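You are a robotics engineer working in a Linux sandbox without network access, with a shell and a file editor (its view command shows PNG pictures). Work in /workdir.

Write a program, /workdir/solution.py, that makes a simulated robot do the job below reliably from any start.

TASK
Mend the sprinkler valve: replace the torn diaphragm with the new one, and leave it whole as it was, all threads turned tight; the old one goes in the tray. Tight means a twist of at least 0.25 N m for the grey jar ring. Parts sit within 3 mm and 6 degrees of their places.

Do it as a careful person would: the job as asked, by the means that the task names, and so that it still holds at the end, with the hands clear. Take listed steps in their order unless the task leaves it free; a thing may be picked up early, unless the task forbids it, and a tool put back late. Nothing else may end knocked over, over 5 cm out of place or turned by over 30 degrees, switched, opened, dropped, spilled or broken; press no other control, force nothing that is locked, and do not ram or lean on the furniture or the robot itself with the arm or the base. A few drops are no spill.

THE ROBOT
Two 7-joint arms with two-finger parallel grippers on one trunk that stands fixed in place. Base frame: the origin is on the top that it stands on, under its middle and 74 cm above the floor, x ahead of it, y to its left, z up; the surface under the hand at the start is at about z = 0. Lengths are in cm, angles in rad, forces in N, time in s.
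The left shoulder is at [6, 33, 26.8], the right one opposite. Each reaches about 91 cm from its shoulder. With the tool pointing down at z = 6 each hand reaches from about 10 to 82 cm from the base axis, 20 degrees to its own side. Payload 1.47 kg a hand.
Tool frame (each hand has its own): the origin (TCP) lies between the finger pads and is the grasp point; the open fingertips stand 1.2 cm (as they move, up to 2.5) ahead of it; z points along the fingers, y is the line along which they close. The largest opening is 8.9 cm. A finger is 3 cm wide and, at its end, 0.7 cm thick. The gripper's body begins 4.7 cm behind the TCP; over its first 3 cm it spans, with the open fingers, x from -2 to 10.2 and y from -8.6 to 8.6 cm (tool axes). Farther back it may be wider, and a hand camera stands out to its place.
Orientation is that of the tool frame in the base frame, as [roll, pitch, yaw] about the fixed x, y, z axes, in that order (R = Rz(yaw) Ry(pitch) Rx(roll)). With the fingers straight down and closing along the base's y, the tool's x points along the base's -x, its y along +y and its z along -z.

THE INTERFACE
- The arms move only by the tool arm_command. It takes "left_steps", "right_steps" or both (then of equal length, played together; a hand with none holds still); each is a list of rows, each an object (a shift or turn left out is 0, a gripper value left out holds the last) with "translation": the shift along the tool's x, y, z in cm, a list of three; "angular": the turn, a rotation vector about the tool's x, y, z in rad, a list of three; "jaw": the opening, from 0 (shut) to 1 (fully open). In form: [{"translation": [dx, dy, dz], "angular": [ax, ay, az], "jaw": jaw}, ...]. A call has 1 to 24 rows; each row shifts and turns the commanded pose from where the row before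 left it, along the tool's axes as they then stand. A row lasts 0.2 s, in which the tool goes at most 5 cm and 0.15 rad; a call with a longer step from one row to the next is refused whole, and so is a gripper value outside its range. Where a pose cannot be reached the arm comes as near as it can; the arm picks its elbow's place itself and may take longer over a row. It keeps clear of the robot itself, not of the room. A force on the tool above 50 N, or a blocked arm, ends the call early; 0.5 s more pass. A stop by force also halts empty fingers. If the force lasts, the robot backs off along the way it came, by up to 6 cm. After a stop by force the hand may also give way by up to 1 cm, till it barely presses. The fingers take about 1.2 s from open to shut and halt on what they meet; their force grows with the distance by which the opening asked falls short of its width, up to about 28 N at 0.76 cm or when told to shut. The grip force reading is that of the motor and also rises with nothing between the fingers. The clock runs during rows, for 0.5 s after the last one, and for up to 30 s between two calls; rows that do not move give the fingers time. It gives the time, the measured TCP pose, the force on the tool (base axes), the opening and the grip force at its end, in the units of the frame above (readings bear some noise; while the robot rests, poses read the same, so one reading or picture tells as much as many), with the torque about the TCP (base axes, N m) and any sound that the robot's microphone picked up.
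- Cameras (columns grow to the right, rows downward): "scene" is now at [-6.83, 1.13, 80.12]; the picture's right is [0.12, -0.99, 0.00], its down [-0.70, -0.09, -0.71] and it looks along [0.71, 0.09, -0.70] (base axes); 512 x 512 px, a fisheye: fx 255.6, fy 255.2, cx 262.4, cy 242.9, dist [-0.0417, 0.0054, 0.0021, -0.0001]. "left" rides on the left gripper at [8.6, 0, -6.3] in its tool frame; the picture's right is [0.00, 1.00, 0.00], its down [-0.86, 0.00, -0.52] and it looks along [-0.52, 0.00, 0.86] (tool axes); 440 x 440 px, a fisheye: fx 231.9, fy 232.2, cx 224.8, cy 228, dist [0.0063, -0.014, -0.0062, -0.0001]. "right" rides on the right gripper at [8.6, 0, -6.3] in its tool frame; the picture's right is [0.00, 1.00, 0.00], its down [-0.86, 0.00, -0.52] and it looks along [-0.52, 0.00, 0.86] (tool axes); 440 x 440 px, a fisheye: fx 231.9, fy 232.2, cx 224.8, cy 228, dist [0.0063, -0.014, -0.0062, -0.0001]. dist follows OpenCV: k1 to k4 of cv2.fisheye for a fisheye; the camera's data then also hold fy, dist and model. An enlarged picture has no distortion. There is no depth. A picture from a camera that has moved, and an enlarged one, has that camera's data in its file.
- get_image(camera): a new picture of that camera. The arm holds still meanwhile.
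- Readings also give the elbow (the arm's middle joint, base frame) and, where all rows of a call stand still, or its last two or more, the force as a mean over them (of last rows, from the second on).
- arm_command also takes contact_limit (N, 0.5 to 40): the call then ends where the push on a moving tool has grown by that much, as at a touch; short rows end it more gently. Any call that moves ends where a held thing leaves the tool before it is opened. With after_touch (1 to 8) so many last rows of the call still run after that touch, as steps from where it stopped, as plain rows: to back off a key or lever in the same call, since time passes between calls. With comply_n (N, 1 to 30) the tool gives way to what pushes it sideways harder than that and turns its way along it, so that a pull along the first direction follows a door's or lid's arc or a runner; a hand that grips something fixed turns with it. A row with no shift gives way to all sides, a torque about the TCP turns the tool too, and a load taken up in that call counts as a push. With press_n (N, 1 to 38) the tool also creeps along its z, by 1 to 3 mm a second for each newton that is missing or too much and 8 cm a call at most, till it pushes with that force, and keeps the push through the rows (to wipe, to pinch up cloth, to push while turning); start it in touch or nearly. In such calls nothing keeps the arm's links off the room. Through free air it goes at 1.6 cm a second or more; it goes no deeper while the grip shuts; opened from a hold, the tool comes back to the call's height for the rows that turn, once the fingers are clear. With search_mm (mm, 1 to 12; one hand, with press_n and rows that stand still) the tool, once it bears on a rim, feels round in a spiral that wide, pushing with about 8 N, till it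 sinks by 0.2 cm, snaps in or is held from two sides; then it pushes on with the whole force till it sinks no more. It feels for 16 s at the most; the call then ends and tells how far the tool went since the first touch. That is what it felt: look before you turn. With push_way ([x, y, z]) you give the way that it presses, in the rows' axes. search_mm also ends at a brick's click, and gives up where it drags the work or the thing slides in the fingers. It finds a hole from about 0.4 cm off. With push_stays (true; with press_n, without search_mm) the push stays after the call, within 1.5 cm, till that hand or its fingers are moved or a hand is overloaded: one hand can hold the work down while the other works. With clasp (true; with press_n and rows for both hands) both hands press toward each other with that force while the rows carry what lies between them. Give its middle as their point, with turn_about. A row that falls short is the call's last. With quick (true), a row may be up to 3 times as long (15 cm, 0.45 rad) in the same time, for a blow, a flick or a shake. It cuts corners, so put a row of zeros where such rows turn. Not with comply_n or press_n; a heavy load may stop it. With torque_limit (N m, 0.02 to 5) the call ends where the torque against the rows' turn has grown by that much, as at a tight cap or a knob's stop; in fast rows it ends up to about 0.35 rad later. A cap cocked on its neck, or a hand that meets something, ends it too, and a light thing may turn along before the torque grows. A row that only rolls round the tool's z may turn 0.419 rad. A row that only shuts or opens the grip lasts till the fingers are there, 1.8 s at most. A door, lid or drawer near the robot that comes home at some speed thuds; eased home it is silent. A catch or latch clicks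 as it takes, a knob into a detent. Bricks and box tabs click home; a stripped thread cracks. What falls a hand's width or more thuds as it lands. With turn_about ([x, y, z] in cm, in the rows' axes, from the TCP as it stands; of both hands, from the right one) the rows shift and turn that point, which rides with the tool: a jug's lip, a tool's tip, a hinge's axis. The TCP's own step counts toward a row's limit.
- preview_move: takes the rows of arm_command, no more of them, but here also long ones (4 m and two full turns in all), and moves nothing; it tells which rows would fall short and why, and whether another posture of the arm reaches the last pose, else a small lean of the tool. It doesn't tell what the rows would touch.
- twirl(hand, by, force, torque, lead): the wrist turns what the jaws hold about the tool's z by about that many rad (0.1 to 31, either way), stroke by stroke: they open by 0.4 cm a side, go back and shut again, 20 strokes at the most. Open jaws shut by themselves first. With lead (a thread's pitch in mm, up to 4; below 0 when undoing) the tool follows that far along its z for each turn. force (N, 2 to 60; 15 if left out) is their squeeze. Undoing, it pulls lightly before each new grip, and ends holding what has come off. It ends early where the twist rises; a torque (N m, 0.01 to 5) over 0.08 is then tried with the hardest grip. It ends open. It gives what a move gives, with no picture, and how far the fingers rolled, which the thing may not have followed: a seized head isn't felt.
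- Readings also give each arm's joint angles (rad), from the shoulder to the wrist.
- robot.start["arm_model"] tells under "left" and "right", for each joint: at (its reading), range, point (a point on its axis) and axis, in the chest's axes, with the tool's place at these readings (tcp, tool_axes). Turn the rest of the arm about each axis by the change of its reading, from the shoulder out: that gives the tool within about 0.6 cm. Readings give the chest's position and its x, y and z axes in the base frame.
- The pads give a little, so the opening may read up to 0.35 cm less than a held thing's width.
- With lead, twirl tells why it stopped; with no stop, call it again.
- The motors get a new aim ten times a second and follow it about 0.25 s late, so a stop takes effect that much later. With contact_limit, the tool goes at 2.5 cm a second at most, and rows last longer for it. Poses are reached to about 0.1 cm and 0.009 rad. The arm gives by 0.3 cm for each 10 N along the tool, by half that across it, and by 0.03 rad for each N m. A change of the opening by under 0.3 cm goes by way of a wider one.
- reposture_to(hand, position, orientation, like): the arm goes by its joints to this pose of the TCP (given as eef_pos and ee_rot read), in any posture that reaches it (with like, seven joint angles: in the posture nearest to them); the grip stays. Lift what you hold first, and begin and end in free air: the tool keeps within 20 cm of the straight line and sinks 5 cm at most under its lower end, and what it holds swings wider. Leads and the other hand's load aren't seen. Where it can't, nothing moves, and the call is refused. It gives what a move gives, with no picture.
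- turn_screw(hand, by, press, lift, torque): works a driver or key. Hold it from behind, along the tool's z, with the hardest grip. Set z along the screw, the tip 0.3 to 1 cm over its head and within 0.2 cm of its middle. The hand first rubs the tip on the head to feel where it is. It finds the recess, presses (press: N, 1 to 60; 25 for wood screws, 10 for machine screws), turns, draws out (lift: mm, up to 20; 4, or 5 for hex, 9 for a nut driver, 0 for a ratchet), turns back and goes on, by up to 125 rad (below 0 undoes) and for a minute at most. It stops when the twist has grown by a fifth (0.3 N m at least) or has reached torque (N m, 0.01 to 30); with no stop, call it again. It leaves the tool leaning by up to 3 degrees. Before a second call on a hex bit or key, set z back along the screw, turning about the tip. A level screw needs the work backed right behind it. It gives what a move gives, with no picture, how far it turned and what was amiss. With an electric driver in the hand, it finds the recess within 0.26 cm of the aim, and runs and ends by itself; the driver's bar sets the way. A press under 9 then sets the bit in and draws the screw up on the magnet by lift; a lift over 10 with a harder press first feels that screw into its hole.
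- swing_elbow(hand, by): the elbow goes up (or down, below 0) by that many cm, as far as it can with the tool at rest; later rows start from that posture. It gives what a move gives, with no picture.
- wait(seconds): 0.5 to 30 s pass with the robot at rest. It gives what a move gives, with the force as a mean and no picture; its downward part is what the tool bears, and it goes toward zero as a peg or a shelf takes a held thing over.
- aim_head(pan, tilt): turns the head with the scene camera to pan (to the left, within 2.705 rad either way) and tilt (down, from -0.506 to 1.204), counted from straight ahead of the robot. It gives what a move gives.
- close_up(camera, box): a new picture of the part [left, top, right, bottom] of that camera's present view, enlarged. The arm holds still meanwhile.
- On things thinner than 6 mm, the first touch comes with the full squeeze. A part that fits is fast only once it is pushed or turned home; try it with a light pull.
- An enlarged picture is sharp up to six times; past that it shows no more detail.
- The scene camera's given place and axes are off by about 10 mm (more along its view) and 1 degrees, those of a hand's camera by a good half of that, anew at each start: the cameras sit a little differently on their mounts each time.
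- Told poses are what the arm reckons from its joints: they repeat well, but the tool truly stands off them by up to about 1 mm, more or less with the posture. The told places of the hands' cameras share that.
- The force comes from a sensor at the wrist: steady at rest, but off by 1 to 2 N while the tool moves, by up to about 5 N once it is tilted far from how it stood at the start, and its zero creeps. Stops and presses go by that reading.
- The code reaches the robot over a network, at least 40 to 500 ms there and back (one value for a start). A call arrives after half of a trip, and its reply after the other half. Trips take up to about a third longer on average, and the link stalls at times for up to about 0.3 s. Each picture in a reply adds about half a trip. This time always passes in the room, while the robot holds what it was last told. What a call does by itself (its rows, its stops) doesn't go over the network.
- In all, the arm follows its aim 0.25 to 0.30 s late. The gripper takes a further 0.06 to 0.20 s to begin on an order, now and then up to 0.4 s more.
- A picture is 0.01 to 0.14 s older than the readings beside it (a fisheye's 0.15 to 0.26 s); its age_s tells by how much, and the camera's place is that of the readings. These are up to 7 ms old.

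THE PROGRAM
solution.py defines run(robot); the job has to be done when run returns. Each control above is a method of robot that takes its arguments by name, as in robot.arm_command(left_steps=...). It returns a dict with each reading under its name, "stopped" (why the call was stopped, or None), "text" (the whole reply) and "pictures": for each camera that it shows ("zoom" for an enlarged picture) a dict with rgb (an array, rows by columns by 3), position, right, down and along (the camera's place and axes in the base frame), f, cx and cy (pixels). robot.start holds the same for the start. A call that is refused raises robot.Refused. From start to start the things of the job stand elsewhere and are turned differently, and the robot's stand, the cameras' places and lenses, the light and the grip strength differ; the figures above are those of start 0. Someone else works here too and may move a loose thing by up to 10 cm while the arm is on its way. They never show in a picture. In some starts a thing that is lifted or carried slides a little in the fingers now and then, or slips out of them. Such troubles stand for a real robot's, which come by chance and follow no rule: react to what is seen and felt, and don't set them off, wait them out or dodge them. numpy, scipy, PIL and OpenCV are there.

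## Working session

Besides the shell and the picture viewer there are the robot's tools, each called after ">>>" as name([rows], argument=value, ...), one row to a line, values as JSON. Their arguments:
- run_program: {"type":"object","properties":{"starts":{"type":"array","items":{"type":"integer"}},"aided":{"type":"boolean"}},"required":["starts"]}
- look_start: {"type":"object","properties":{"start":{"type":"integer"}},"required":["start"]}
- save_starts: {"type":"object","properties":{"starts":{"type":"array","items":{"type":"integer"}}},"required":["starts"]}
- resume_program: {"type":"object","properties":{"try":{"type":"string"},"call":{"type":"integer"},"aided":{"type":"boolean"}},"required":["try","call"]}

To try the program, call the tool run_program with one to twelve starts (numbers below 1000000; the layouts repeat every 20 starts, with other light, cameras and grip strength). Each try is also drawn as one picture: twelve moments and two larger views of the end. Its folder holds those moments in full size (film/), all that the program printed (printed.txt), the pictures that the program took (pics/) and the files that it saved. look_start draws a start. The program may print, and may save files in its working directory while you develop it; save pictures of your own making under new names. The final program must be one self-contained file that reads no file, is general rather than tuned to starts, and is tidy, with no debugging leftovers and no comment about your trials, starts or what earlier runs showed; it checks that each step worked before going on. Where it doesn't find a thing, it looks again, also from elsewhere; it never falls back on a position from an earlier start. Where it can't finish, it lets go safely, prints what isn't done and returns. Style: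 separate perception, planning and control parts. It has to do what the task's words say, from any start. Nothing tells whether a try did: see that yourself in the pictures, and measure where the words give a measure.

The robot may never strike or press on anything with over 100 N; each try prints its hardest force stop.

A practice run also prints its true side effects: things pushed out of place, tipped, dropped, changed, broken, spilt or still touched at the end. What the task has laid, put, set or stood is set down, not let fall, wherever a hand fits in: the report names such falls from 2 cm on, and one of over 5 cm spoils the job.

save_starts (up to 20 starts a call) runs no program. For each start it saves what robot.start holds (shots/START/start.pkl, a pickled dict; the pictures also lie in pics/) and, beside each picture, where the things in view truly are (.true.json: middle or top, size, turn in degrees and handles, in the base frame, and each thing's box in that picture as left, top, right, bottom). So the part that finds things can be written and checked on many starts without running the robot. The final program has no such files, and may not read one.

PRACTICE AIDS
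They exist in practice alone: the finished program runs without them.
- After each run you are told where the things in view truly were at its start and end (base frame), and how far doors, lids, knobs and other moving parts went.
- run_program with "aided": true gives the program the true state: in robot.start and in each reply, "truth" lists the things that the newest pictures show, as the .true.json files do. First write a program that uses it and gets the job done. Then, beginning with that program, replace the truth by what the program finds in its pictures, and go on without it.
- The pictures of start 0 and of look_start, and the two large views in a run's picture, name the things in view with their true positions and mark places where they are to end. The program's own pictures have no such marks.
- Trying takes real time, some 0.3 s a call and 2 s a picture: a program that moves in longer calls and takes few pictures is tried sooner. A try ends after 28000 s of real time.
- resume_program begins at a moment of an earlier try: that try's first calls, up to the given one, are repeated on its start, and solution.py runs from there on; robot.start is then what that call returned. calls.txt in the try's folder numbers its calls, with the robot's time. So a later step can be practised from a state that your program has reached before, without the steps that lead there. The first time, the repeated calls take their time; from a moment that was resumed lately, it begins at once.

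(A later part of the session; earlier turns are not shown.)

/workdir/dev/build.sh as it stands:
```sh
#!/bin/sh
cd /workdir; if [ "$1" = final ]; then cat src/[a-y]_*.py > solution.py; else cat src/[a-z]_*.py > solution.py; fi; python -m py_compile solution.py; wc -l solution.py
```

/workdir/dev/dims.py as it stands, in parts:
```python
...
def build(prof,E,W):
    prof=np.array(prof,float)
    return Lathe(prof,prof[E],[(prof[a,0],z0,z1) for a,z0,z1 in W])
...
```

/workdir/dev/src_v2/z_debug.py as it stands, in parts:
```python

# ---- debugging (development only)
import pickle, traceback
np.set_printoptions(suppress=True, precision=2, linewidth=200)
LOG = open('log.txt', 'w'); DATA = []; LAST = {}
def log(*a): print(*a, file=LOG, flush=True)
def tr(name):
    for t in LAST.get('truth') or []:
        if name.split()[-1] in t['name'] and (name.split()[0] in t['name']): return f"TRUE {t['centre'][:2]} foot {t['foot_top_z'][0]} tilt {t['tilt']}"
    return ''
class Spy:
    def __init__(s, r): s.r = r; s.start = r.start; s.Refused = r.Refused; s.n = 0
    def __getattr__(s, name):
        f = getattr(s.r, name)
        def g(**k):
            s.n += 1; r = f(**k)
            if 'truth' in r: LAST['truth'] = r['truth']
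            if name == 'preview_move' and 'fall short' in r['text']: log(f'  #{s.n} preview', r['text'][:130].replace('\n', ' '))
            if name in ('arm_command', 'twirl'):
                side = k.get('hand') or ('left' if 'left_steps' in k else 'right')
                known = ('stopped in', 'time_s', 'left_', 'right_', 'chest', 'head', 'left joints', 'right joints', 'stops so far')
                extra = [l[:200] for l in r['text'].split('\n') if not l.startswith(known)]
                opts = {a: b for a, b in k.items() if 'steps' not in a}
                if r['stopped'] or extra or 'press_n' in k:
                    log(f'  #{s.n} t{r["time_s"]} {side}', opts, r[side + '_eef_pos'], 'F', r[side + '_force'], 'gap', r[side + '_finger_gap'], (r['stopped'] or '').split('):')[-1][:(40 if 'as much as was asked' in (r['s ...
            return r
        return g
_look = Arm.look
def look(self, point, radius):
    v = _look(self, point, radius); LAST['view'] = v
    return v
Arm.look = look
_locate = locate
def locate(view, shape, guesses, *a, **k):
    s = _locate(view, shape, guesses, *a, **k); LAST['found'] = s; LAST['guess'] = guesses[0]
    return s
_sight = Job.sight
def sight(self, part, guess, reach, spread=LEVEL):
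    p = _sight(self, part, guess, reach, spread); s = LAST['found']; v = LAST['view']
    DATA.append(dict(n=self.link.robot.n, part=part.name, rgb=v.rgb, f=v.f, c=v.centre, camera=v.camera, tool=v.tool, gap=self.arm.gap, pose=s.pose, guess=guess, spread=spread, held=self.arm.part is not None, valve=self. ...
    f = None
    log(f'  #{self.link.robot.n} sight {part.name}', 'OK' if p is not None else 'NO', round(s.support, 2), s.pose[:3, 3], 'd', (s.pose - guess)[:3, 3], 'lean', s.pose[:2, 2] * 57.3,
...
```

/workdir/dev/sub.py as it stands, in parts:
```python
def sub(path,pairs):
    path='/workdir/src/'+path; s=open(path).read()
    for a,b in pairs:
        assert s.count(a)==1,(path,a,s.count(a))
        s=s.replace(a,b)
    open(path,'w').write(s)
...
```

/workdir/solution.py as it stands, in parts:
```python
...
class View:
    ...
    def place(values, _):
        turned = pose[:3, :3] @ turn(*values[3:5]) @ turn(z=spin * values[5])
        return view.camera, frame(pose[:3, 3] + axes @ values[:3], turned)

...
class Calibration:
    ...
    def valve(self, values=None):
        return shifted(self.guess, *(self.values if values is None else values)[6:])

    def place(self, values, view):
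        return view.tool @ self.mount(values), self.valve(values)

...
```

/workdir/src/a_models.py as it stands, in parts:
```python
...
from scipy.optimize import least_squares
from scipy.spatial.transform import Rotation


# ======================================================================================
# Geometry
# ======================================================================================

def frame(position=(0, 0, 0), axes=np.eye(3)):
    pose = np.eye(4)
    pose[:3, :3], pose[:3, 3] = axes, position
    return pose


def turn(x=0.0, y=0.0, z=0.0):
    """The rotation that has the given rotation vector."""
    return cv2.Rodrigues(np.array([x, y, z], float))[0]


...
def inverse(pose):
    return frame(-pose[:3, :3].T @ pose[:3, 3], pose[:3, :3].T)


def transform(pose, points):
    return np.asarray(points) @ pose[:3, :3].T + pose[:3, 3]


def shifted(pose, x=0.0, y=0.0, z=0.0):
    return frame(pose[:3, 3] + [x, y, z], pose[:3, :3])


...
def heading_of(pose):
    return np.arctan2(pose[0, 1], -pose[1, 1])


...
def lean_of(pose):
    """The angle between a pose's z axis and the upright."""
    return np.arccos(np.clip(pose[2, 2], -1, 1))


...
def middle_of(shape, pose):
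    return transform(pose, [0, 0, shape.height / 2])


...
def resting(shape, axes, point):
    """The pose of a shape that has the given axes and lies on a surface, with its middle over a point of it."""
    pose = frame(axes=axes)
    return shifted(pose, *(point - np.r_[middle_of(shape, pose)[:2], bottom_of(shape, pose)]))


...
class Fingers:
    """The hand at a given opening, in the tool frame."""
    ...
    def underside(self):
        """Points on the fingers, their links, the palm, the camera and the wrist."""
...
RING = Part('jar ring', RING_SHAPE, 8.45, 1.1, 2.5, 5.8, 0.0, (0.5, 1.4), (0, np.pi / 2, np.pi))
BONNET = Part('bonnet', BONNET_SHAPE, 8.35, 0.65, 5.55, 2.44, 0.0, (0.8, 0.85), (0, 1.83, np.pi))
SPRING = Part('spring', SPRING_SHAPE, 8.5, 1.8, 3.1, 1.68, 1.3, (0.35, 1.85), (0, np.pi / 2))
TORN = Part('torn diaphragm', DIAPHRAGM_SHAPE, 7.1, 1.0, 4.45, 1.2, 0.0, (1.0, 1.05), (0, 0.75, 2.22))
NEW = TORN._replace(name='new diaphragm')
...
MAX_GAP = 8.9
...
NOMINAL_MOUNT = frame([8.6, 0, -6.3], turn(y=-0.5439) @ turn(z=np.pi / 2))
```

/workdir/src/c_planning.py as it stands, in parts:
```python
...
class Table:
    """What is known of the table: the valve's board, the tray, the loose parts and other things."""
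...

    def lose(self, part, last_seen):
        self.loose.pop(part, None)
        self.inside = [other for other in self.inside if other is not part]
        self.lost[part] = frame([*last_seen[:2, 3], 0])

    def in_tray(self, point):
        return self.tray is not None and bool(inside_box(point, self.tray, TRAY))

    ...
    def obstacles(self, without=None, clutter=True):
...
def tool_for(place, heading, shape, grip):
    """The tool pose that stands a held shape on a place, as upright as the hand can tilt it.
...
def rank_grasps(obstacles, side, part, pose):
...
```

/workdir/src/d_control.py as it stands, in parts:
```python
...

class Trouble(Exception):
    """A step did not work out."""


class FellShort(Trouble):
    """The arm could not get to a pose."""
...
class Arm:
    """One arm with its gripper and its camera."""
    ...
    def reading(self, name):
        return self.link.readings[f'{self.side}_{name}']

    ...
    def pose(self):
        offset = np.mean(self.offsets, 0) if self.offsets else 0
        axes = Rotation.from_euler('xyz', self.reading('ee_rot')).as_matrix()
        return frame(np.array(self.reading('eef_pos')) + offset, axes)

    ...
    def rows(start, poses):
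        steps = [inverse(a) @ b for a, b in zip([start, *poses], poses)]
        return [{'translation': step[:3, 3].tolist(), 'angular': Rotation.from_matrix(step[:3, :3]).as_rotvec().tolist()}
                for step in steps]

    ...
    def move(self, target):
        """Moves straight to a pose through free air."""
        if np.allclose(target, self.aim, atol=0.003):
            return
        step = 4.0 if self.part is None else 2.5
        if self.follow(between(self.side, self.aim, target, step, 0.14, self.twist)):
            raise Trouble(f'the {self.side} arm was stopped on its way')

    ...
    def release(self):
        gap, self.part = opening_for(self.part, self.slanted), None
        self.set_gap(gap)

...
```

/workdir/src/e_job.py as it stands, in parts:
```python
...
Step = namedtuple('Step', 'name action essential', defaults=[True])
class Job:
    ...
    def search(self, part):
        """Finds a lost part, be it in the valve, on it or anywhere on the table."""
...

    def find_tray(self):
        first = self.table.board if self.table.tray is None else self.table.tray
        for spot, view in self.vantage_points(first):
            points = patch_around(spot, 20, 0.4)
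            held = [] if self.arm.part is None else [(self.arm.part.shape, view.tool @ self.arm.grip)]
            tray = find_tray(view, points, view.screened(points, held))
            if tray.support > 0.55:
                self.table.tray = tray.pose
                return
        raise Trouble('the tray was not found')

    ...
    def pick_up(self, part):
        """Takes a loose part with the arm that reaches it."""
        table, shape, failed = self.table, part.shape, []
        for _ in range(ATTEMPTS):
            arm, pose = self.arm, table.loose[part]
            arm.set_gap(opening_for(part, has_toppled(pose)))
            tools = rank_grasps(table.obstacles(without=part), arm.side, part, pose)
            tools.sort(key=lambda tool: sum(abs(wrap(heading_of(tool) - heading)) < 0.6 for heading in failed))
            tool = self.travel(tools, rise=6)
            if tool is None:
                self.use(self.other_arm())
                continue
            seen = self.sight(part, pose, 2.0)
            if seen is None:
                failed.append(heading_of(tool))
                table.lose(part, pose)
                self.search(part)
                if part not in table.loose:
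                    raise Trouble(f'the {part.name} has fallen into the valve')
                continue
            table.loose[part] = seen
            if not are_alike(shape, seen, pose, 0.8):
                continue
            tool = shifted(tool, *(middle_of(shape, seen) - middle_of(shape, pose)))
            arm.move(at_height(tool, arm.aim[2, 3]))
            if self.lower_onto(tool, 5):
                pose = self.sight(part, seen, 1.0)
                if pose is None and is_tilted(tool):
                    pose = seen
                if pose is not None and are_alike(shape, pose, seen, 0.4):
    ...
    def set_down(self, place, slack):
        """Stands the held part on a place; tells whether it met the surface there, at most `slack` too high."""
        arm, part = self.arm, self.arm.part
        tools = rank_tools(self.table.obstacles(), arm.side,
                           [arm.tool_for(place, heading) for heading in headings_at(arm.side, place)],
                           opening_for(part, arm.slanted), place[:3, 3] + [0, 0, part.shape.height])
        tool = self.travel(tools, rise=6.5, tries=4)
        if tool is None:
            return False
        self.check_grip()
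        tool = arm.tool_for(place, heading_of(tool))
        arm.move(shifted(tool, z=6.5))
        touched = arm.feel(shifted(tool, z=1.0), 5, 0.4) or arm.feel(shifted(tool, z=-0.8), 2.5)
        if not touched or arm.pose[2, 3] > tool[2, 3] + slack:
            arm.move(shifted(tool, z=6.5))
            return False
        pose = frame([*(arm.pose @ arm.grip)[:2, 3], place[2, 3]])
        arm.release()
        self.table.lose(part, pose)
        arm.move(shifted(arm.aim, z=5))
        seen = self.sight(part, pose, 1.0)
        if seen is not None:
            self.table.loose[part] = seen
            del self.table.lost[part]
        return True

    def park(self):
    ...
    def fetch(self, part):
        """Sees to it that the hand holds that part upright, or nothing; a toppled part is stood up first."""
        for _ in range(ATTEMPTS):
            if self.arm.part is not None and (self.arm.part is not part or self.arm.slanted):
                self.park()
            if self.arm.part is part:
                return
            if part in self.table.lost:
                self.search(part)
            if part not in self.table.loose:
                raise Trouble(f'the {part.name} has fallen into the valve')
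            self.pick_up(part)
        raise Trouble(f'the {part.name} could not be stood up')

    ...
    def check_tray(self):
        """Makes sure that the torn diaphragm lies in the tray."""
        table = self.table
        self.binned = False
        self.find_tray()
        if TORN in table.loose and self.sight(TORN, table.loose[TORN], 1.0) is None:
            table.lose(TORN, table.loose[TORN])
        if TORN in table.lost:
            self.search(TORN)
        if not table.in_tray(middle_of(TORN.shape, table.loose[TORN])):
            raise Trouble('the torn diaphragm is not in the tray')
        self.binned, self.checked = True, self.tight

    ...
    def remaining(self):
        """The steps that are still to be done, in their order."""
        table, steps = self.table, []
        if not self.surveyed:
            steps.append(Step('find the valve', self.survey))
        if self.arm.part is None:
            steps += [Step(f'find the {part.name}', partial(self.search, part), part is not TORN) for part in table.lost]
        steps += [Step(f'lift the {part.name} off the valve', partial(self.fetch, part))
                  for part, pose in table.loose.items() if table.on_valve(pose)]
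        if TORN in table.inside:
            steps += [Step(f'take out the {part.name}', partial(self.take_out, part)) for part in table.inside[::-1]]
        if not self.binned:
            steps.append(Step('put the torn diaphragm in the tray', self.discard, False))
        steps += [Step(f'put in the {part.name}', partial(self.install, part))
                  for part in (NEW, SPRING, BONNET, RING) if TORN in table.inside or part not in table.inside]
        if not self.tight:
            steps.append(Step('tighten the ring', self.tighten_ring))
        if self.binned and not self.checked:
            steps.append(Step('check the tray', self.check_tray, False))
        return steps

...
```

```bash
cd /workdir && python - <<'EOF'
exec(open('dev/sub.py').read())
sub('e_job.py',[
('''    def find_tray(self):''','''    def keep_track(self, part, reach):
        """Looks at a loose part again, and searches for it if it has gone; tells whether it was still there."""
        seen = self.sight(part, self.table.place_of(part), reach)
        if seen is None:
            self.table.lose(part, self.table.place_of(part))
            self.search(part)
        else:
            self.table.loose[part] = seen
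        return seen is not None

    def find_tray(self):'''),
("arm, pose = self.arm, table.loose[part]","arm, pose = self.arm, table.place_of(part)"),
('''            seen = self.sight(part, pose, 2.0)
            if seen is None:
                failed.append(heading_of(tool))
                table.lose(part, pose)
                self.search(part)
                if part not in table.loose:
                    raise Trouble(f'the {part.name} has fallen into the valve')
                continue
            table.loose[part] = seen
''','''            if not self.keep_track(part, 2.0):
                failed.append(heading_of(tool))
                continue
            seen = table.place_of(part)
'''),
('''        pose = frame([*(arm.pose @ arm.grip)[:2, 3], place[2, 3]])
        arm.release()
        self.table.lose(part, pose)
        arm.move(shifted(arm.aim, z=5))
        seen = self.sight(part, pose, 1.0)
        if seen is not None:
            self.table.loose[part] = seen
            del self.table.lost[part]
        return True
''','''        self.table.loose[part] = frame([*(arm.pose @ arm.grip)[:2, 3], place[2, 3]])
        arm.release()
        arm.move(shifted(arm.aim, z=5))
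        self.keep_track(part, 1.0)
        return True
'''),
('''            if part in self.table.lost:
                self.search(part)
            if part not in self.table.loose:
                raise Trouble(f'the {part.name} has fallen into the valve')
''',''),
('''        if TORN in table.loose and self.sight(TORN, table.loose[TORN], 1.0) is None:
            table.lose(TORN, table.loose[TORN])
        if TORN in table.lost:
            self.search(TORN)
        if not table.in_tray(middle_of(TORN.shape, table.loose[TORN])):
''','''        self.keep_track(TORN, 1.0)
        if not table.in_tray(middle_of(TORN.shape, table.place_of(TORN))):
'''),
('''        if self.arm.part is None:
            steps += [Step(f'find the {part.name}', partial(self.search, part), part is not TORN) for part in table.lost]
''','''        steps += [Step(f'find the {part.name}', partial(self.search, part), part is not TORN) for part in table.lost]
'''),
])
sub('c_planning.py',[('''    def lose(self, part''','''    def place_of(self, part):
        if part not in self.loose:
            raise Trouble(f'the {part.name} is not at hand')
        return self.loose[part]

    def lose(self, part''')])
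sub('d_control.py',[('''class Trouble(Exception):
    """A step did not work out."""


''','')])
sub('a_models.py',[('''from scipy.spatial.transform import Rotation

''','''from scipy.spatial.transform import Rotation


class Trouble(Exception):
    """A step did not work out."""

''')])
open('src/z_debug.py','w').write('''

# ---- debugging (development only)
import pickle, traceback
#CFG
np.set_printoptions(suppress=True, precision=2, linewidth=200)
LOG = open('log.txt', 'w'); DATA = []; LAST = {'drops': 0, 'elbow': 99}
def log(*a): print(*a, file=LOG, flush=True)
def tr(name):
    for t in LAST.get('truth') or []:
        if name.split()[-1] in t['name'] and (name.split()[0] in t['name']): return f"TRUE {t['centre']} foot {t['foot_top_z'][0]} tilt {t['tilt']}"
    return ''
class Spy:
    def __init__(s, r):
        s.r = r; s.start = r.start; s.Refused = r.Refused; s.n = 0
        LAST['rng'] = np.random.default_rng(int(r.start['pictures']['left']['f'] * 1000) + CFG.get('seed', 0))
    def inject(s, k):
        job, rng = LAST.get('job'), LAST['rng']
        if job is None or job.arm.part is None or LAST['drops'] >= CFG.get('drops', 0) or 'press_n' in k: return None
        arm = job.arm; key = arm.side + '_steps'; rows = k.get(key); part = arm.part
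        if not rows or 'jaw' in rows[0] or arm.slanted or part.name not in CFG.get('parts', [part.name]): return None
        if rng.random() > CFG['p'] * min(len(rows), 8) / 5: return None
        cut = int(rng.integers(1, len(rows) + 1)); LAST['drops'] += 1
        wide = {'jaw': min(1, (arm.width + 1.5) / MAX_GAP)}; shut = {'jaw': part.squeeze / MAX_GAP}
        r = s.r.arm_command(**{**k, key: rows[:cut]}); s.n += 1
        p = np.array(r[arm.side + '_eef_pos']); far = np.hypot(*(p[:2] - arm.valve[:2, 3])) > 7
        tilt = rng.uniform(*CFG.get('tilts', (0.5, 0.95))) if far and p[2] > 7 and rng.random() < CFG.get('tilt', 0) else 0
        log(f'NOTE inject drop of {part.name} at', p, 'tilt', round(tilt, 2))
        if tilt:
            s.r.arm_command(**{key: [{'angular': [0, tilt / 8, 0]}] * 8}); s.n += 2
        s.r.arm_command(**{key: [wide, {}, {}, {}]}); s.n += 1
        if tilt: s.r.arm_command(**{key: [{'angular': [0, -tilt / 8, 0]}] * 8})
        r = s.r.arm_command(**{key: [shut]})
        return {**r, 'stopped': 'injected'}
    def __getattr__(s, name):
        f = getattr(s.r, name)
        def g(**k):
            r = s.inject(k) if name == 'arm_command' else None
            s.n += 1; r = r or f(**k)
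            if 'truth' in r: LAST['truth'] = r['truth']
            if name == 'preview_move' and 'fall short' in r['text']: log(f'  #{s.n} preview', r['text'][:130].replace('\\n', ' '))
            if name in ('arm_command', 'twirl'):
                side = k.get('hand') or ('left' if 'left_steps' in k else 'right')
                known = ('stopped in', 'time_s', 'left_', 'right_', 'chest', 'head', 'left joints', 'right joints', 'stops so far')
                extra = [l[:200] for l in r['text'].split('\\n') if not l.startswith(known)]
                opts = {a: b for a, b in k.items() if 'steps' not in a}
                if r[side + '_elbow'][2] < 45: log(f'  #{s.n} NOTE low elbow', r[side + '_elbow'], r[side + '_eef_pos'], r[side + '_ee_rot'])
                if r['stopped'] or extra or 'press_n' in k:
                    log(f'  #{s.n} t{r["time_s"]} {side}', opts, r[side + '_eef_pos'], 'F', r[side + '_force'], 'gap', r[side + '_finger_gap'], (r['stopped'] or '').split('):')[-1][:(40 if 'as much as was asked' in (r['stopped'] or '') else 160)], *extra)
            return r
        return g
_look = Arm.look
def look(self, point, radius):
    v = _look(self, point, radius); LAST['view'] = v
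    return v
Arm.look = look
_locate = locate
def locate(view, shape, guesses, *a, **k):
    s = _locate(view, shape, guesses, *a, **k); LAST['found'] = s; LAST['guess'] = guesses[0]
    return s
def keep(part, v, pose, guess, **k):
    j = LAST['job']
    DATA.append(dict(n=j.link.robot.n, part=part.name, rgb=v.rgb, f=v.f, c=v.centre, camera=v.camera, tool=v.tool, gap=j.arm.gap, pose=pose, guess=guess, held=j.arm.part is not None, valve=j.arm.valve, inside=[q.name for q in j.table.inside], truth=LAST.get('truth'), **k))
def lean_text(pose): return f'lean {np.degrees(lean_of(pose)):.0f}' + (f' yaw {np.degrees(np.arctan2(pose[1, 2], pose[0, 2])):.0f}' if lean_of(pose) > 0.1 else '')
_sight = Job.sight
def sight(self, part, guess, reach, upright=None):
    p = _sight(self, part, guess, reach, upright); s = LAST['found']
    keep(part, LAST['view'], s.pose, guess)
    log(f'  #{self.link.robot.n} sight {part.name}', 'OK' if p is not None else 'NO', round(s.support, 2), s.pose[:3, 3], 'd', (s.pose - guess)[:3, 3], lean_text(s.pose), tr(part.name))
    return p
Job.sight = sight
_tumbled = locate_tumbled
def locate_tumbled(view, part, point, *a):
    out = list(_tumbled(view, part, point, *a)); best = max(out, key=lambda s: s.support)
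    keep(part, view, best.pose, frame(point), examined=True)
    log(f"  #{LAST['job'].link.robot.n} examine", point, [round(s.support, 2) for s in out], middle_of(part.shape, best.pose), lean_text(best.pose), tr(part.name))
    return out
_track = track_held
def track_held(view, shape, expected, screens):
    s = _track(view, shape, expected, screens); j = LAST['job']; part = j.arm.part
    keep(part, view, s.pose, expected)
    log(f'  #{j.link.robot.n} held {part.name}', 'askew' if s is LAST['found'] else 'slid', round(s.support, 2), s.pose[:3, 3], 'd', view.tool[:3, :3].T @ (s.pose - expected)[:3, 3], lean_text(s.pose), tr(part.name))
    return s
def spy(cls, name, after=None, before=None):
    f = getattr(cls, name)
    def g(self, *a, **k):
        if cls is Job: LAST['job'] = self
        log(f'#{self.link.robot.n} t{self.link.readings["time_s"]} {name}', *[x.name if isinstance(x, Part) else x[:3, 3] for x in a if isinstance(x, (Part, np.ndarray))])
        if before: before(self, *a)
        try: r = f(self, *a, **k)
        except Trouble as e: log('  !!', name, type(e).__name__, e); raise
        if after: log('   ', *after(self))
        return r
    setattr(cls, name, g)
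def mover(j, part=None):
    rng = LAST['rng']
    if rng.random() < CFG.get('mover', 0):
        a = rng.uniform(0, 7); d = rng.uniform(1, 10) * np.array([np.cos(a), np.sin(a)]); log('NOTE belief moved', d)
        if part is None: j.table.tray = shifted(j.table.tray, *d)
        elif part in j.table.loose: j.table.loose[part] = shifted(j.table.loose[part], *d)
for n_ in ('set_down', 'insert', 'search', 'take_from_valve', 'unscrew_ring', 'tighten_ring', 'check_tray'): spy(Job, n_)
spy(Job, 'pick_up', before=mover); spy(Job, 'discard', before=mover)
spy(Job, 'grasp', lambda j: ('gap', j.arm.gap, 'tilt', np.degrees(np.arcsin(j.arm.pose[2, 0])).round(), 'twist', round(j.arm.twist, 2), 'elbow', j.arm.reading('elbow')))
spy(Arm, 'release', lambda a: ('tilt', np.degrees(np.arcsin(a.pose[2, 0])).round(), 'twist', round(a.twist, 2), 'elbow', a.reading('elbow')))
spy(Job, 'calibrate', lambda j: (j.arm.side, j.arm.valve[:3, 3], (inverse(NOMINAL_MOUNT) @ j.arm.mount)[:3, 3], 'offset', np.mean(j.arm.offsets, 0)))
spy(Job, 'find_tray', lambda j: (j.table.tray[:2, 3],))
spy(Job, 'survey', lambda j: ('yaw', np.degrees(np.arctan2(j.table.board[1, 0], j.table.board[0, 0])).round(1), 'tray', None if j.table.tray is None else j.table.tray[:2, 3], 'new', [p[:2, 3] for p in j.table.loose.values()], cv2.imwrite('map.png', np.dstack([j.table.obstacles().heights * 9 + 60 * (j.table.obstacles().heights > 0), j.table.bare * 90, 0 * j.table.bare]).clip(0, 255).astype(np.uint8)[::-1, ::-1])),
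    before=lambda j: setattr(j, 'arm', j.arms[int(CFG.get('right', 0))]))
spy(Arm, 'line_up', lambda a: ('err', (a.pose @ a.grip - a.valve)[:2, 3], 'z', (a.pose @ a.grip)[2, 3].round(2)))
_run = run
def run(robot):
    try: _run(Spy(robot))
    except Exception: log(traceback.format_exc()); raise
    finally: pickle.dump(DATA, open('data.pkl', 'wb'))
''')
open('dev/build.sh','w').write('''#!/bin/sh
cd /workdir; if [ "$1" = final ]; then cat src/[a-y]_*.py > solution.py; else cat src/[a-z]_*.py | sed "s/^#CFG/CFG = dict($1)/" > solution.py; fi; python -m py_compile solution.py; wc -l solution.py
''')
EOF
cat > dev/t9.py <<'EOF'
exec(open('/workdir/dev/off.py').read())
T=Table(); T.board=frame([32.5,21,0],turn(z=np.pi/2)); T.tray=frame([19,-3,0]); T.inside=[]
for part in (RING,BONNET,SPRING,NEW):
    for lean in part.rests[1:]:
        t0=time.process_time(); pose=resting(part.shape,turn(z=-0.5)@turn(y=lean),np.array([36.,0,0]))
        tools=rank_grasps(T.obstacles(),'left',part,pose); print(part.name,np.degrees(lean).round(),len(tools),round(time.process_time()-t0,1))
        for tool in tools[:3]:
            g=inverse(tool)@pose; st=tool_for(frame(),0,part.shape,g); F=Fingers(2*part.shape.radius).underside()
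            print('   tilt',np.degrees(np.arcsin(tool[2,0])).round(),'belt',transform(g,[[0,0,b] for b in part.belt])[:,[0,2]].ravel(),'stand tilt',np.degrees(np.arcsin(st[2,0])).round(),'lean',np.degrees(lean_of(st@g)).round(),'clear',transform(tool,F)[:,2].min().round(2),transform(st,F)[:,2].min().round(2))
EOF
python dev/t9.py; python -m pyflakes solution.py 2>&1 | head
```

```text
jar ring 90.0 9 0.0
   tilt -30.0 belt [-1.377  1.517 -0.6    1.062] stand tilt 55.0 lean 5.0 clear 0.97 0.34
   tilt -20.0 belt [-0.878  1.105 -0.031  0.801] stand tilt 55.0 lean 15.0 clear 1.19 0.2
   tilt -9.0 belt [-0.556  0.919  0.333  0.777] stand tilt 55.0 lean 26.0 clear 1.45 0.3
jar ring 180.0 272 0.1
   tilt -30.0 belt [0.6   1.062 1.055 1.839] stand tilt 55.0 lean 95.0 clear 0.23 0.68
   tilt -30.0 belt [0.6   1.062 1.055 1.839] stand tilt 55.0 lean 95.0 clear 0.23 0.67
   tilt -30.0 belt [0.6   1.062 1.055 1.839] stand tilt 55.0 lean 95.0 clear 0.23 0.68
bonnet 105.0 7 0.0
   tilt -30.0 belt [-0.648  1.18  -0.6    1.166] stand tilt 55.0 lean 19.0 clear 0.5 0.2
   tilt -20.0 belt [-0.45   0.971 -0.4    0.966] stand tilt 55.0 lean 30.0 clear 0.65 0.2
   tilt -9.0 belt [-0.2    0.966 -0.15   0.971] stand tilt 55.0 lean 41.0 clear 0.99 0.22
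bonnet 180.0 304 0.0
   tilt -30.0 belt [-0.2    0.966 -0.175  1.01 ] stand tilt 55.0 lean 95.0 clear 3.05 0.7
   tilt -30.0 belt [-0.2    0.966 -0.175  1.01 ] stand tilt 55.0 lean 95.0 clear 3.05 0.7
   tilt -30.0 belt [-0.2    0.966 -0.175  1.01 ] stand tilt 55.0 lean 95.0 clear 3.05 0.7
spring 90.0 8 0.0
   tilt -20.0 belt [-1.012  2.672  0.4    2.166] stand tilt 55.0 lean 15.0 clear 0.23 0.31
   tilt -9.0 belt [-1.081  2.202  0.4    1.966] stand tilt 55.0 lean 26.0 clear 0.22 0.22
   tilt 2.0 belt [-1.4    1.849  0.1    1.892] stand tilt 55.0 lean 37.0 clear 0.27 0.37
new diaphragm 43.0 9 0.0
   tilt -9.0 belt [-0.828  1.695 -0.8    1.654] stand tilt 34.0 lean 0.0 clear 0.61 0.2
   tilt 2.0 belt [-1.     1.654 -0.965  1.618] stand tilt 45.0 lean 0.0 clear 0.92 0.26
   tilt -20.0 belt [-0.808  1.672 -0.788  1.626] stand tilt 23.0 lean 0.0 clear 0.2 0.24
new diaphragm 127.0 9 0.0
   tilt -30.0 belt [-0.4    1.554 -0.35   1.56 ] stand tilt 55.0 lean 42.0 clear 0.21 0.2
   tilt -20.0 belt [-0.6    1.354 -0.552  1.369] stand tilt 55.0 lean 52.0 clear 0.22 0.47
   tilt -9.0 belt [-0.4    1.054 -0.356  1.077] stand tilt 55.0 lean 63.0 clear 0.3 0.32
python3.13: No module named pyflakes
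```

```bash
cd /workdir && dev/build.sh "p=0.12,drops=3,tilt=0.5"
```

```text
1748 solution.py
```

>>> run_program(starts=[0,1,2,5,7,9], aided=true)

```text
start 0: the program ran to its end; ended at 611 s after 414 calls; force stops 0; side effects: none; picture: runs/025_start0/film.png
truly, at the start (base frame, cm): new diaphragm middle [17.5, 2.5, 1.6], turned 87.0 degrees; green valve bonnet middle [27.5, 11.0, 11.1], turned -90.0 degrees; grey jar ring middle [27.5, 11.0, 8.7], turned -90.0 degrees; scrap tray top [33.0, -12.5, 0.4], turned -90.0 degrees; valve leaflet middle [53.7, 2.7, 13.3], turned -91.0 degrees; tray middle [33.0, -12.5, 1.2], turned -90.0 degrees; orange grommet middle [33.0, -25.0, 1.9], turned -90.0 degrees; saddle washer middle [27.5, -25.0, 1.7], turned -90.0 degrees; washer board middle [27.5, -25.0, 0.8], turned -90.0 degrees; saddle washer middle [22.0, -25.0, 1.7], turned -90.0 degrees; saddle bolt middle [33.5, -32.5, 1.5], turned -90.0 degrees
truly, at the end (base frame, cm): new diaphragm middle [27.5, 11.0, 8.7], turned 100.0 degrees; green valve bonnet middle [27.5, 11.0, 11.1], turned -86.0 degrees; grey jar ring middle [27.5, 11.0, 8.7], turned 94.0 degrees; torn diaphragm middle [33.4, -12.6, 2.0], turned -46.0 degrees; scrap tray top [33.0, -12.5, 0.4], turned -90.0 degrees; saddle leaflet middle [55.9, -54.0, 13.3], turned -90.0 degrees; drilled pipe middle [37.6, -54.0, 2.5], turned -90.0 degrees; pipe rest middle [37.5, -54.0, 1.1], turned -90.0 degrees; saddle bolt middle [33.5, -38.0, 1.5], turned -90.0 degrees; saddle bolt middle [33.5, -32.5, 1.5], turned -90.0 degrees; saddle outlet middle [22.5, -73.0, 2.2], turned -90.0 degrees; lower saddle half middle [22.5, -34.5, 1.0], turned -90.0 degrees
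take out the jar ring: the jar ring slipped out of the fingers
take out the bonnet: the jar ring slipped out of the fingers
take out the bonnet: the bonnet slipped out of the fingers
The valve is mended and the torn diaphragm is in the tray.

start 1: the program ran to its end; ended at 760 s after 428 calls; force stops 0; side effects: none; picture: runs/025_start1/film.png
truly, at the start (base frame, cm): new diaphragm middle [12.1, -5.1, 1.6], turned -21.0 degrees; green valve bonnet middle [32.5, 11.0, 11.1], turned -90.0 degrees; grey jar ring middle [32.5, 11.0, 8.7], turned -90.0 degrees; scrap tray top [34.1, -15.8, 0.4], turned 171.0 degrees; valve leaflet middle [51.7, 12.8, 13.3], turned -93.0 degrees; tray middle [34.1, -15.8, 1.2], turned 171.0 degrees; orange grommet middle [38.0, -25.0, 1.9], turned -90.0 degrees; saddle washer middle [32.5, -25.0, 1.7], turned -90.0 degrees; washer board middle [32.5, -25.0, 0.8], turned -90.0 degrees; saddle washer middle [27.0, -25.0, 1.7], turned -90.0 degrees; saddle bolt middle [38.5, -32.5, 1.5], turned -90.0 degrees; lower saddle half middle [27.5, -34.5, 1.0], turned -90.0 degrees
truly, at the end (base frame, cm): new diaphragm middle [32.5, 11.0, 8.7], turned -65.0 degrees; green valve bonnet middle [32.5, 11.0, 11.1], turned -91.0 degrees; grey jar ring middle [32.5, 11.0, 8.7], turned -79.0 degrees; torn diaphragm middle [33.9, -15.7, 2.0], turned -154.0 degrees; scrap tray top [34.1, -15.8, 0.4], turned 171.0 degrees; drilled pipe middle [42.6, -54.0, 2.5], turned -90.0 degrees; saddle leaflet middle [60.9, -54.0, 13.3], turned -90.0 degrees; pipe rest middle [42.5, -54.0, 1.1], turned -90.0 degrees; saddle bolt middle [38.5, -38.0, 1.5], turned -90.0 degrees; saddle bolt middle [38.5, -32.5, 1.5], turned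 -90.0 degrees; saddle outlet middle [27.5, -73.0, 2.2], turned -90.0 degrees; lower saddle half middle [27.5, -34.5, 1.0], turned -90.0 degrees
take out the jar ring: the jar ring slipped out of the fingers
take out the bonnet: the jar ring slipped out of the fingers
take out the bonnet: the bonnet slipped out of the fingers
The valve is mended and the torn diaphragm is in the tray.

start 2: the program ran to its end; ended at 275 s after 162 calls; force stops 0; side effects: none; picture: runs/025_start2/film.png
truly, at the start (base frame, cm): new diaphragm middle [8.5, 6.4, 1.6], turned 159.0 degrees; green valve bonnet middle [27.5, 16.0, 11.1], turned -90.0 degrees; grey jar ring middle [27.5, 16.0, 8.7], turned -90.0 degrees; scrap tray top [17.5, -6.9, 0.4], turned 148.0 degrees; valve leaflet middle [46.4, 21.7, 13.3], turned -80.0 degrees; orange grommet middle [33.0, -20.0, 1.9], turned -90.0 degrees; saddle washer middle [27.5, -20.0, 1.7], turned -90.0 degrees; washer board middle [27.5, -20.0, 0.8], turned -90.0 degrees; tray middle [17.5, -6.9, 1.2], turned 148.0 degrees; saddle bolt middle [33.5, -27.5, 1.5], turned -90.0 degrees; saddle washer middle [22.0, -20.0, 1.7], turned -90.0 degrees
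truly, at the end (base frame, cm): new diaphragm middle [8.5, 6.4, 1.6], turned 159.0 degrees; green valve bonnet middle [27.5, 16.0, 11.2], turned -90.0 degrees; grey jar ring middle [27.3, 15.8, 10.2], turned 14.0 degrees; scrap tray top [17.5, -6.9, 0.4], turned 148.0 degrees; saddle leaflet middle [55.9, -49.0, 13.3], turned -90.0 degrees; drilled pipe middle [37.6, -49.0, 2.5], turned -90.0 degrees; pipe rest middle [37.5, -49.0, 1.1], turned -90.0 degrees; saddle bolt middle [33.5, -33.0, 1.5], turned -90.0 degrees; saddle outlet middle [22.5, -68.0, 2.2], turned -90.0 degrees; valve leaflet middle [46.4, 21.7, 13.3], turned -80.0 degrees; saddle bolt middle [33.5, -27.5, 1.5], turned -90.0 degrees
take out the jar ring: the jar ring slipped out of the fingers
lift the jar ring off the valve: the fingers did not get hold of the jar ring
lift the jar ring off the valve: the fingers did not get hold of the jar ring
lift the jar ring off the valve: the fingers did not get hold of the jar ring
lift the jar ring off the valve: the fingers did not get hold of the jar ring
Not done: lift the jar ring off the valve; take out the bonnet; take out the spring; take out the torn diaphragm; put the torn diaphragm in the tray; put in the new diaphragm; put in the spring; put in the bonnet; put in the jar ring; tighten the ring

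start 5: the program ran to its end; ended at 172 s after 115 calls; force stops 0; side effects: none; picture: runs/025_start5/film.png
truly, at the start (base frame, cm): new diaphragm middle [39.7, 10.6, 1.6], turned 137.0 degrees; green valve bonnet middle [32.5, 21.0, 11.1], turned -90.0 degrees; grey jar ring middle [32.5, 21.0, 8.7], turned -90.0 degrees; scrap tray top [19.6, -2.8, 0.4], turned 130.0 degrees; valve leaflet middle [55.8, 17.5, 13.3], turned -96.0 degrees; orange grommet middle [38.0, -15.0, 1.9], turned -90.0 degrees; saddle washer middle [32.5, -15.0, 1.7], turned -90.0 degrees; washer board middle [32.5, -15.0, 0.8], turned -90.0 degrees; saddle bolt middle [38.5, -22.5, 1.5], turned -90.0 degrees; saddle washer middle [27.0, -15.0, 1.7], turned -90.0 degrees; tray middle [19.6, -2.8, 1.2], turned 130.0 degrees
truly, at the end (base frame, cm): new diaphragm middle [39.7, 10.6, 1.6], turned 137.0 degrees; green valve bonnet middle [32.5, 21.0, 11.2], turned -91.0 degrees; grey jar ring middle [32.3, 20.8, 10.2], turned 35.0 degrees; scrap tray top [19.6, -2.8, 0.4], turned 130.0 degrees; drilled pipe middle [42.6, -44.0, 2.5], turned -90.0 degrees; saddle leaflet middle [60.9, -44.0, 13.3], turned -90.0 degrees; pipe rest middle [42.5, -44.0, 1.1], turned -90.0 degrees; saddle outlet middle [27.5, -63.0, 2.2], turned -90.0 degrees; saddle bolt middle [38.5, -28.0, 1.5], turned -90.0 degrees
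take out the jar ring: the jar ring slipped out of the fingers
take out the bonnet: no place was found for the jar ring
take out the bonnet: no place was found for the jar ring
take out the bonnet: no place was found for the jar ring
take out the bonnet: no place was found for the jar ring
no place was found for the jar ring
Not done: take out the bonnet; take out the spring; take out the torn diaphragm; put the torn diaphragm in the tray; put in the new diaphragm; put in the spring; put in the bonnet; put in the jar ring; tighten the ring

start 7: the program ran to its end; ended at 610 s after 451 calls; force stops 0; side effects: none; picture: runs/025_start7/film.png
truly, at the start (base frame, cm): new diaphragm middle [24.7, 15.7, 1.6], turned 148.0 degrees; green valve bonnet middle [32.5, 21.0, 11.1], turned -90.0 degrees; grey jar ring middle [32.5, 21.0, 8.7], turned -90.0 degrees; scrap tray top [35.9, -2.9, 0.4], turned 161.0 degrees; tray middle [35.9, -2.9, 1.2], turned 161.0 degrees; orange grommet middle [38.0, -15.0, 1.9], turned -90.0 degrees; saddle washer middle [32.5, -15.0, 1.7], turned -90.0 degrees; washer board middle [32.5, -15.0, 0.8], turned -90.0 degrees; valve leaflet middle [57.3, 25.7, 13.3], turned -95.0 degrees; saddle washer middle [27.0, -15.0, 1.7], turned -90.0 degrees; saddle bolt middle [38.5, -22.5, 1.5], turned -90.0 degrees; lower saddle half middle [27.5, -24.5, 1.0], turned -90.0 degrees; saddle bolt middle [38.5, -28.0, 1.5], turned -90.0 degrees
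truly, at the end (base frame, cm): new diaphragm middle [32.5, 21.0, 8.7], turned 139.0 degrees; green valve bonnet middle [32.5, 21.0, 11.1], turned -80.0 degrees; grey jar ring middle [32.5, 21.0, 8.7], turned 123.0 degrees; torn diaphragm middle [35.9, -3.0, 2.0], turned -173.0 degrees; scrap tray top [35.9, -2.9, 0.4], turned 161.0 degrees; drilled pipe middle [42.6, -44.0, 2.5], turned -90.0 degrees; saddle leaflet middle [60.9, -44.0, 13.3], turned -90.0 degrees; pipe rest middle [42.5, -44.0, 1.1], turned -90.0 degrees; saddle outlet middle [27.5, -63.0, 2.2], turned -90.0 degrees; valve leaflet middle [57.3, 25.7, 13.3], turned -95.0 degrees; saddle bolt middle [38.5, -28.0, 1.5], turned -90.0 degrees
take out the jar ring: the jar ring slipped out of the fingers
take out the bonnet: the jar ring slipped out of the fingers
take out the spring: the bonnet slipped out of the fingers
take out the spring: the bonnet slipped out of the fingers
The valve is mended and the torn diaphragm is in the tray.

start 9: the program ran to its end; ended at 658 s after 452 calls; force stops 0; side effects: none; picture: runs/025_start9/film.png
truly, at the start (base frame, cm): new diaphragm middle [38.8, -7.5, 1.6], turned -168.0 degrees; green valve bonnet middle [32.5, 6.0, 11.1], turned -90.0 degrees; grey jar ring middle [32.5, 6.0, 8.7], turned -90.0 degrees; scrap tray top [21.3, -16.3, 0.4], turned 78.0 degrees; orange grommet middle [38.0, -30.0, 1.9], turned -90.0 degrees; saddle washer middle [32.5, -30.0, 1.7], turned -90.0 degrees; saddle washer middle [27.0, -30.0, 1.7], turned -90.0 degrees; washer board middle [32.5, -30.0, 0.8], turned -90.0 degrees; tray middle [21.3, -16.3, 1.2], turned 78.0 degrees; saddle bolt middle [38.5, -37.5, 1.5], turned -90.0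 degrees; valve leaflet middle [59.1, 0.0, 13.3], turned -94.0 degrees; lower saddle half middle [27.5, -39.5, 1.0], turned -90.0 degrees; saddle bolt middle [38.5, -43.0, 1.5], turned -90.0 degrees
truly, at the end (base frame, cm): new diaphragm middle [32.5, 5.9, 8.7], turned -177.0 degrees; green valve bonnet middle [32.5, 6.0, 11.1], turned -90.0 degrees; grey jar ring middle [32.5, 6.0, 8.7], turned 75.0 degrees; torn diaphragm middle [21.1, -16.2, 2.0], turned -60.0 degrees; scrap tray top [21.3, -16.3, 0.4], turned 78.0 degrees; drilled pipe middle [42.6, -59.0, 2.5], turned -90.0 degrees; saddle leaflet middle [60.9, -59.0, 13.3], turned -90.0 degrees; pipe rest middle [42.5, -59.0, 1.1], turned -90.0 degrees; saddle bolt middle [38.5, -43.0, 1.5], turned -90.0 degrees; saddle bolt middle [38.5, -37.5, 1.5], turned -90.0 degrees; lower saddle half middle [27.5, -39.5, 1.0], turned -90.0 degrees; orange grommet middle [38.0, -30.0, 1.9], turned -90.0 degrees; saddle washer middle [32.5, -30.0, 1.7], turned -90.0 degrees; washer board middle [32.5, -30.0, 0.8], turned -90.0 degrees; saddle washer middle [27.0, -30.0, 1.7], turned -90.0 degrees; saddle outlet middle [27.5, -78.0, 2.2], turned -90.0 degrees
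take out the jar ring: the jar ring slipped out of the fingers
take out the bonnet: the jar ring slipped out of the fingers
take out the bonnet: the bonnet slipped out of the fingers
The valve is mended and the torn diaphragm is in the tray.
```

```bash
cd /workdir; for s in 2 5; do echo == $s; sed -n '/inject/,$p' runs/025_start$s/log.txt | cut -c1-210 | head -48; done
```

```text
== 2
NOTE inject drop of jar ring at [27.36 15.85 16.93] tilt 0
  #99 t182.8 left {'contact_limit': 8} [27.35, 15.84, 16.89] F [-0.3, 0.1, -0.1] gap 0.0 injected
  !! unscrew_ring Dropped the jar ring slipped out of the fingers
#99 t182.8 search jar ring
  #106 examine [27.63 15.95  9.05] [0.76, 0.76, 0.39, 0.42] [27.45 15.77 10.26] lean 16 yaw -137 TRUE [27.3, 15.8, 10.2] foot 8.2 tilt 15
  #111 sight jar ring OK 0.69 [27.65 15.91  9.26] d [-0.   -0.05 -0.05] lean 15 yaw -142 TRUE [27.3, 15.8, 10.2] foot 8.2 tilt 15
  #112 sight jar ring OK 0.55 [27.47 15.91  8.7 ] d [-0.16 -0.04  0.25] lean 8 yaw -132 TRUE [27.3, 15.8, 10.2] foot 8.2 tilt 15
#112 t199.1 pick_up jar ring
  #118 sight jar ring OK 0.77 [27.68 15.92  9.31] d [0.03 0.01 0.05] lean 16 yaw -140 TRUE [27.3, 15.8, 10.2] foot 8.2 tilt 15
  #122 sight jar ring OK 0.84 [27.59 15.99  9.25] d [-0.09  0.07 -0.06] lean 16 yaw -138 TRUE [27.3, 15.8, 10.2] foot 8.2 tilt 15
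#122 t214.7 grasp jar ring [27.59 15.99  9.25]
  !! grasp Trouble the fingers did not get hold of the jar ring
  !! pick_up Trouble the fingers did not get hold of the jar ring
#124 t218.8 pick_up jar ring
  #130 sight jar ring OK 0.8 [27.67 15.96  9.29] d [-0.01  0.05 -0.02] lean 16 yaw -140 TRUE [27.3, 15.8, 10.2] foot 8.1 tilt 16
  #134 sight jar ring OK 0.81 [27.6  16.    9.28] d [-0.07  0.04 -0.01] lean 16 yaw -138 TRUE [27.3, 15.8, 10.2] foot 8.1 tilt 16
#134 t231.6 grasp jar ring [27.6  16.    9.28]
  !! grasp Trouble the fingers did not get hold of the jar ring
  !! pick_up Trouble the fingers did not get hold of the jar ring
#136 t235.9 pick_up jar ring
  #142 sight jar ring OK 0.76 [27.68 15.95  9.32] d [ 0.01 -0.01  0.03] lean 16 yaw -139 TRUE [27.3, 15.8, 10.2] foot 8.1 tilt 16
  #146 sight jar ring OK 0.8 [27.64 15.95  9.25] d [-0.04 -0.01 -0.06] lean 16 yaw -138 TRUE [27.3, 15.8, 10.2] foot 8.1 tilt 16
#146 t248.7 grasp jar ring [27.64 15.95  9.25]
  !! grasp Trouble the fingers did not get hold of the jar ring
  !! pick_up Trouble the fingers did not get hold of the jar ring
#148 t252.6 pick_up jar ring
  #154 sight jar ring OK 0.78 [27.68 15.92  9.3 ] d [ 0.   -0.03 -0.02] lean 16 yaw -140 TRUE [27.3, 15.8, 10.2] foot 8.1 tilt 16
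  #158 sight jar ring OK 0.81 [27.64 15.96  9.26] d [-0.04  0.03 -0.04] lean 16 yaw -138 TRUE [27.3, 15.8, 10.2] foot 8.1 tilt 16
#158 t265.6 grasp jar ring [27.64 15.96  9.26]
  !! grasp Trouble the fingers did not get hold of the jar ring
  !! pick_up Trouble the fingers did not get hold of the jar ring
== 5
NOTE inject drop of jar ring at [32.41 20.89 17.03] tilt 0
  #85 t133.9 left {'contact_limit': 8} [32.41, 20.89, 17.01] F [-0.2, 0.4, 0.2] gap 0.0 injected
  !! unscrew_ring Dropped the jar ring slipped out of the fingers
#85 t133.9 search jar ring
  #92 examine [32.45 21.12  9.05] [0.74, 0.74, 0.41, 0.46] [32.29 20.92 10.37] lean 15 yaw -139 TRUE [32.3, 20.8, 10.2] foot 8.4 tilt 15
  #97 sight jar ring OK 0.7 [32.45 21.11  9.37] d [-0.2   0.07 -0.44] lean 16 yaw -140 TRUE [32.3, 20.8, 10.2] foot 8.4 tilt 15
  #98 sight jar ring NO 0.48 [32.22 21.08  8.68] d [-0.23 -0.04  0.23] lean 7 yaw -138 TRUE [32.3, 20.8, 10.2] foot 8.4 tilt 15
#98 t147.1 pick_up jar ring
  #104 sight jar ring OK 0.76 [32.48 21.1   9.36] d [ 0.03 -0.01 -0.  ] lean 16 yaw -137 TRUE [32.3, 20.8, 10.2] foot 8.4 tilt 15
  #108 sight jar ring OK 0.76 [32.42 21.13  9.28] d [-0.05  0.04 -0.08] lean 15 yaw -136 TRUE [32.3, 20.8, 10.2] foot 8.4 tilt 15
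#108 t159.7 grasp jar ring [32.42 21.13  9.28]
  #111 sight jar ring OK 0.78 [32.43 21.12  9.28] d [ 0.   -0.01  0.  ] lean 15 yaw -136 TRUE [32.3, 20.8, 10.2] foot 8.4 tilt 15
    gap 6.07 tilt 0.0 twist -0.58 elbow [-4.97, 27.7, 53.9]
#111 t163.3 set_down [33.   0.5  0. ]
#111 t163.3 set_down [20.5 12.   0. ]
#111 t163.3 set_down [37.   1.5  0. ]
#111 t163.3 set_down [40.5 40.   0. ]
#111 t163.3 set_down [35. -3.  0.]
#111 t163.3 set_down [42. 31.  0.]
#111 t163.3 set_down [23.   8.5  0. ]
#111 t163.3 set_down [20.5 16.   0. ]
#111 t163.3 set_down [29.  2.  0.]
#111 t163.3 set_down [42.  35.5  0. ]
#111 t163.3 set_down [33.   0.5  0. ]
#111 t163.3 set_down [20.5 12.   0. ]
#111 t163.3 set_down [37.   1.5  0. ]
#111 t163.3 set_down [40.5 40.   0. ]
#111 t163.3 set_down [35. -3.  0.]
#111 t163.3 set_down [42. 31.  0.]
#111 t163.3 set_down [23.   8.5  0. ]
#111 t163.3 set_down [20.5 16.   0. ]
#111 t163.3 set_down [29.  2.  0.]
#111 t163.3 set_down [42.  35.5  0. ]
#111 t163.3 set_down [33.   0.5  0. ]
#111 t163.3 set_down [20.5 12.   0. ]
#111 t163.3 set_down [37.   1.5  0. ]
#111 t163.3 set_down [40.5 40.   0. ]
#111 t163.3 set_down [35. -3.  0.]
#111 t163.3 set_down [42. 31.  0.]
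#111 t163.3 set_down [23.   8.5  0. ]
#111 t163.3 set_down [20.5 16.   0. ]
#111 t163.3 set_down [29.  2.  0.]
#111 t163.3 set_down [42.  35.5  0. ]
#111 t163.3 set_down [33.   0.5  0. ]
#111 t163.3 set_down [20.5 12.   0. ]
#111 t163.3 set_down [37.   1.5  0. ]
#111 t163.3 set_down [40.5 40.   0. ]
#111 t163.3 set_down [35. -3.  0.]
```

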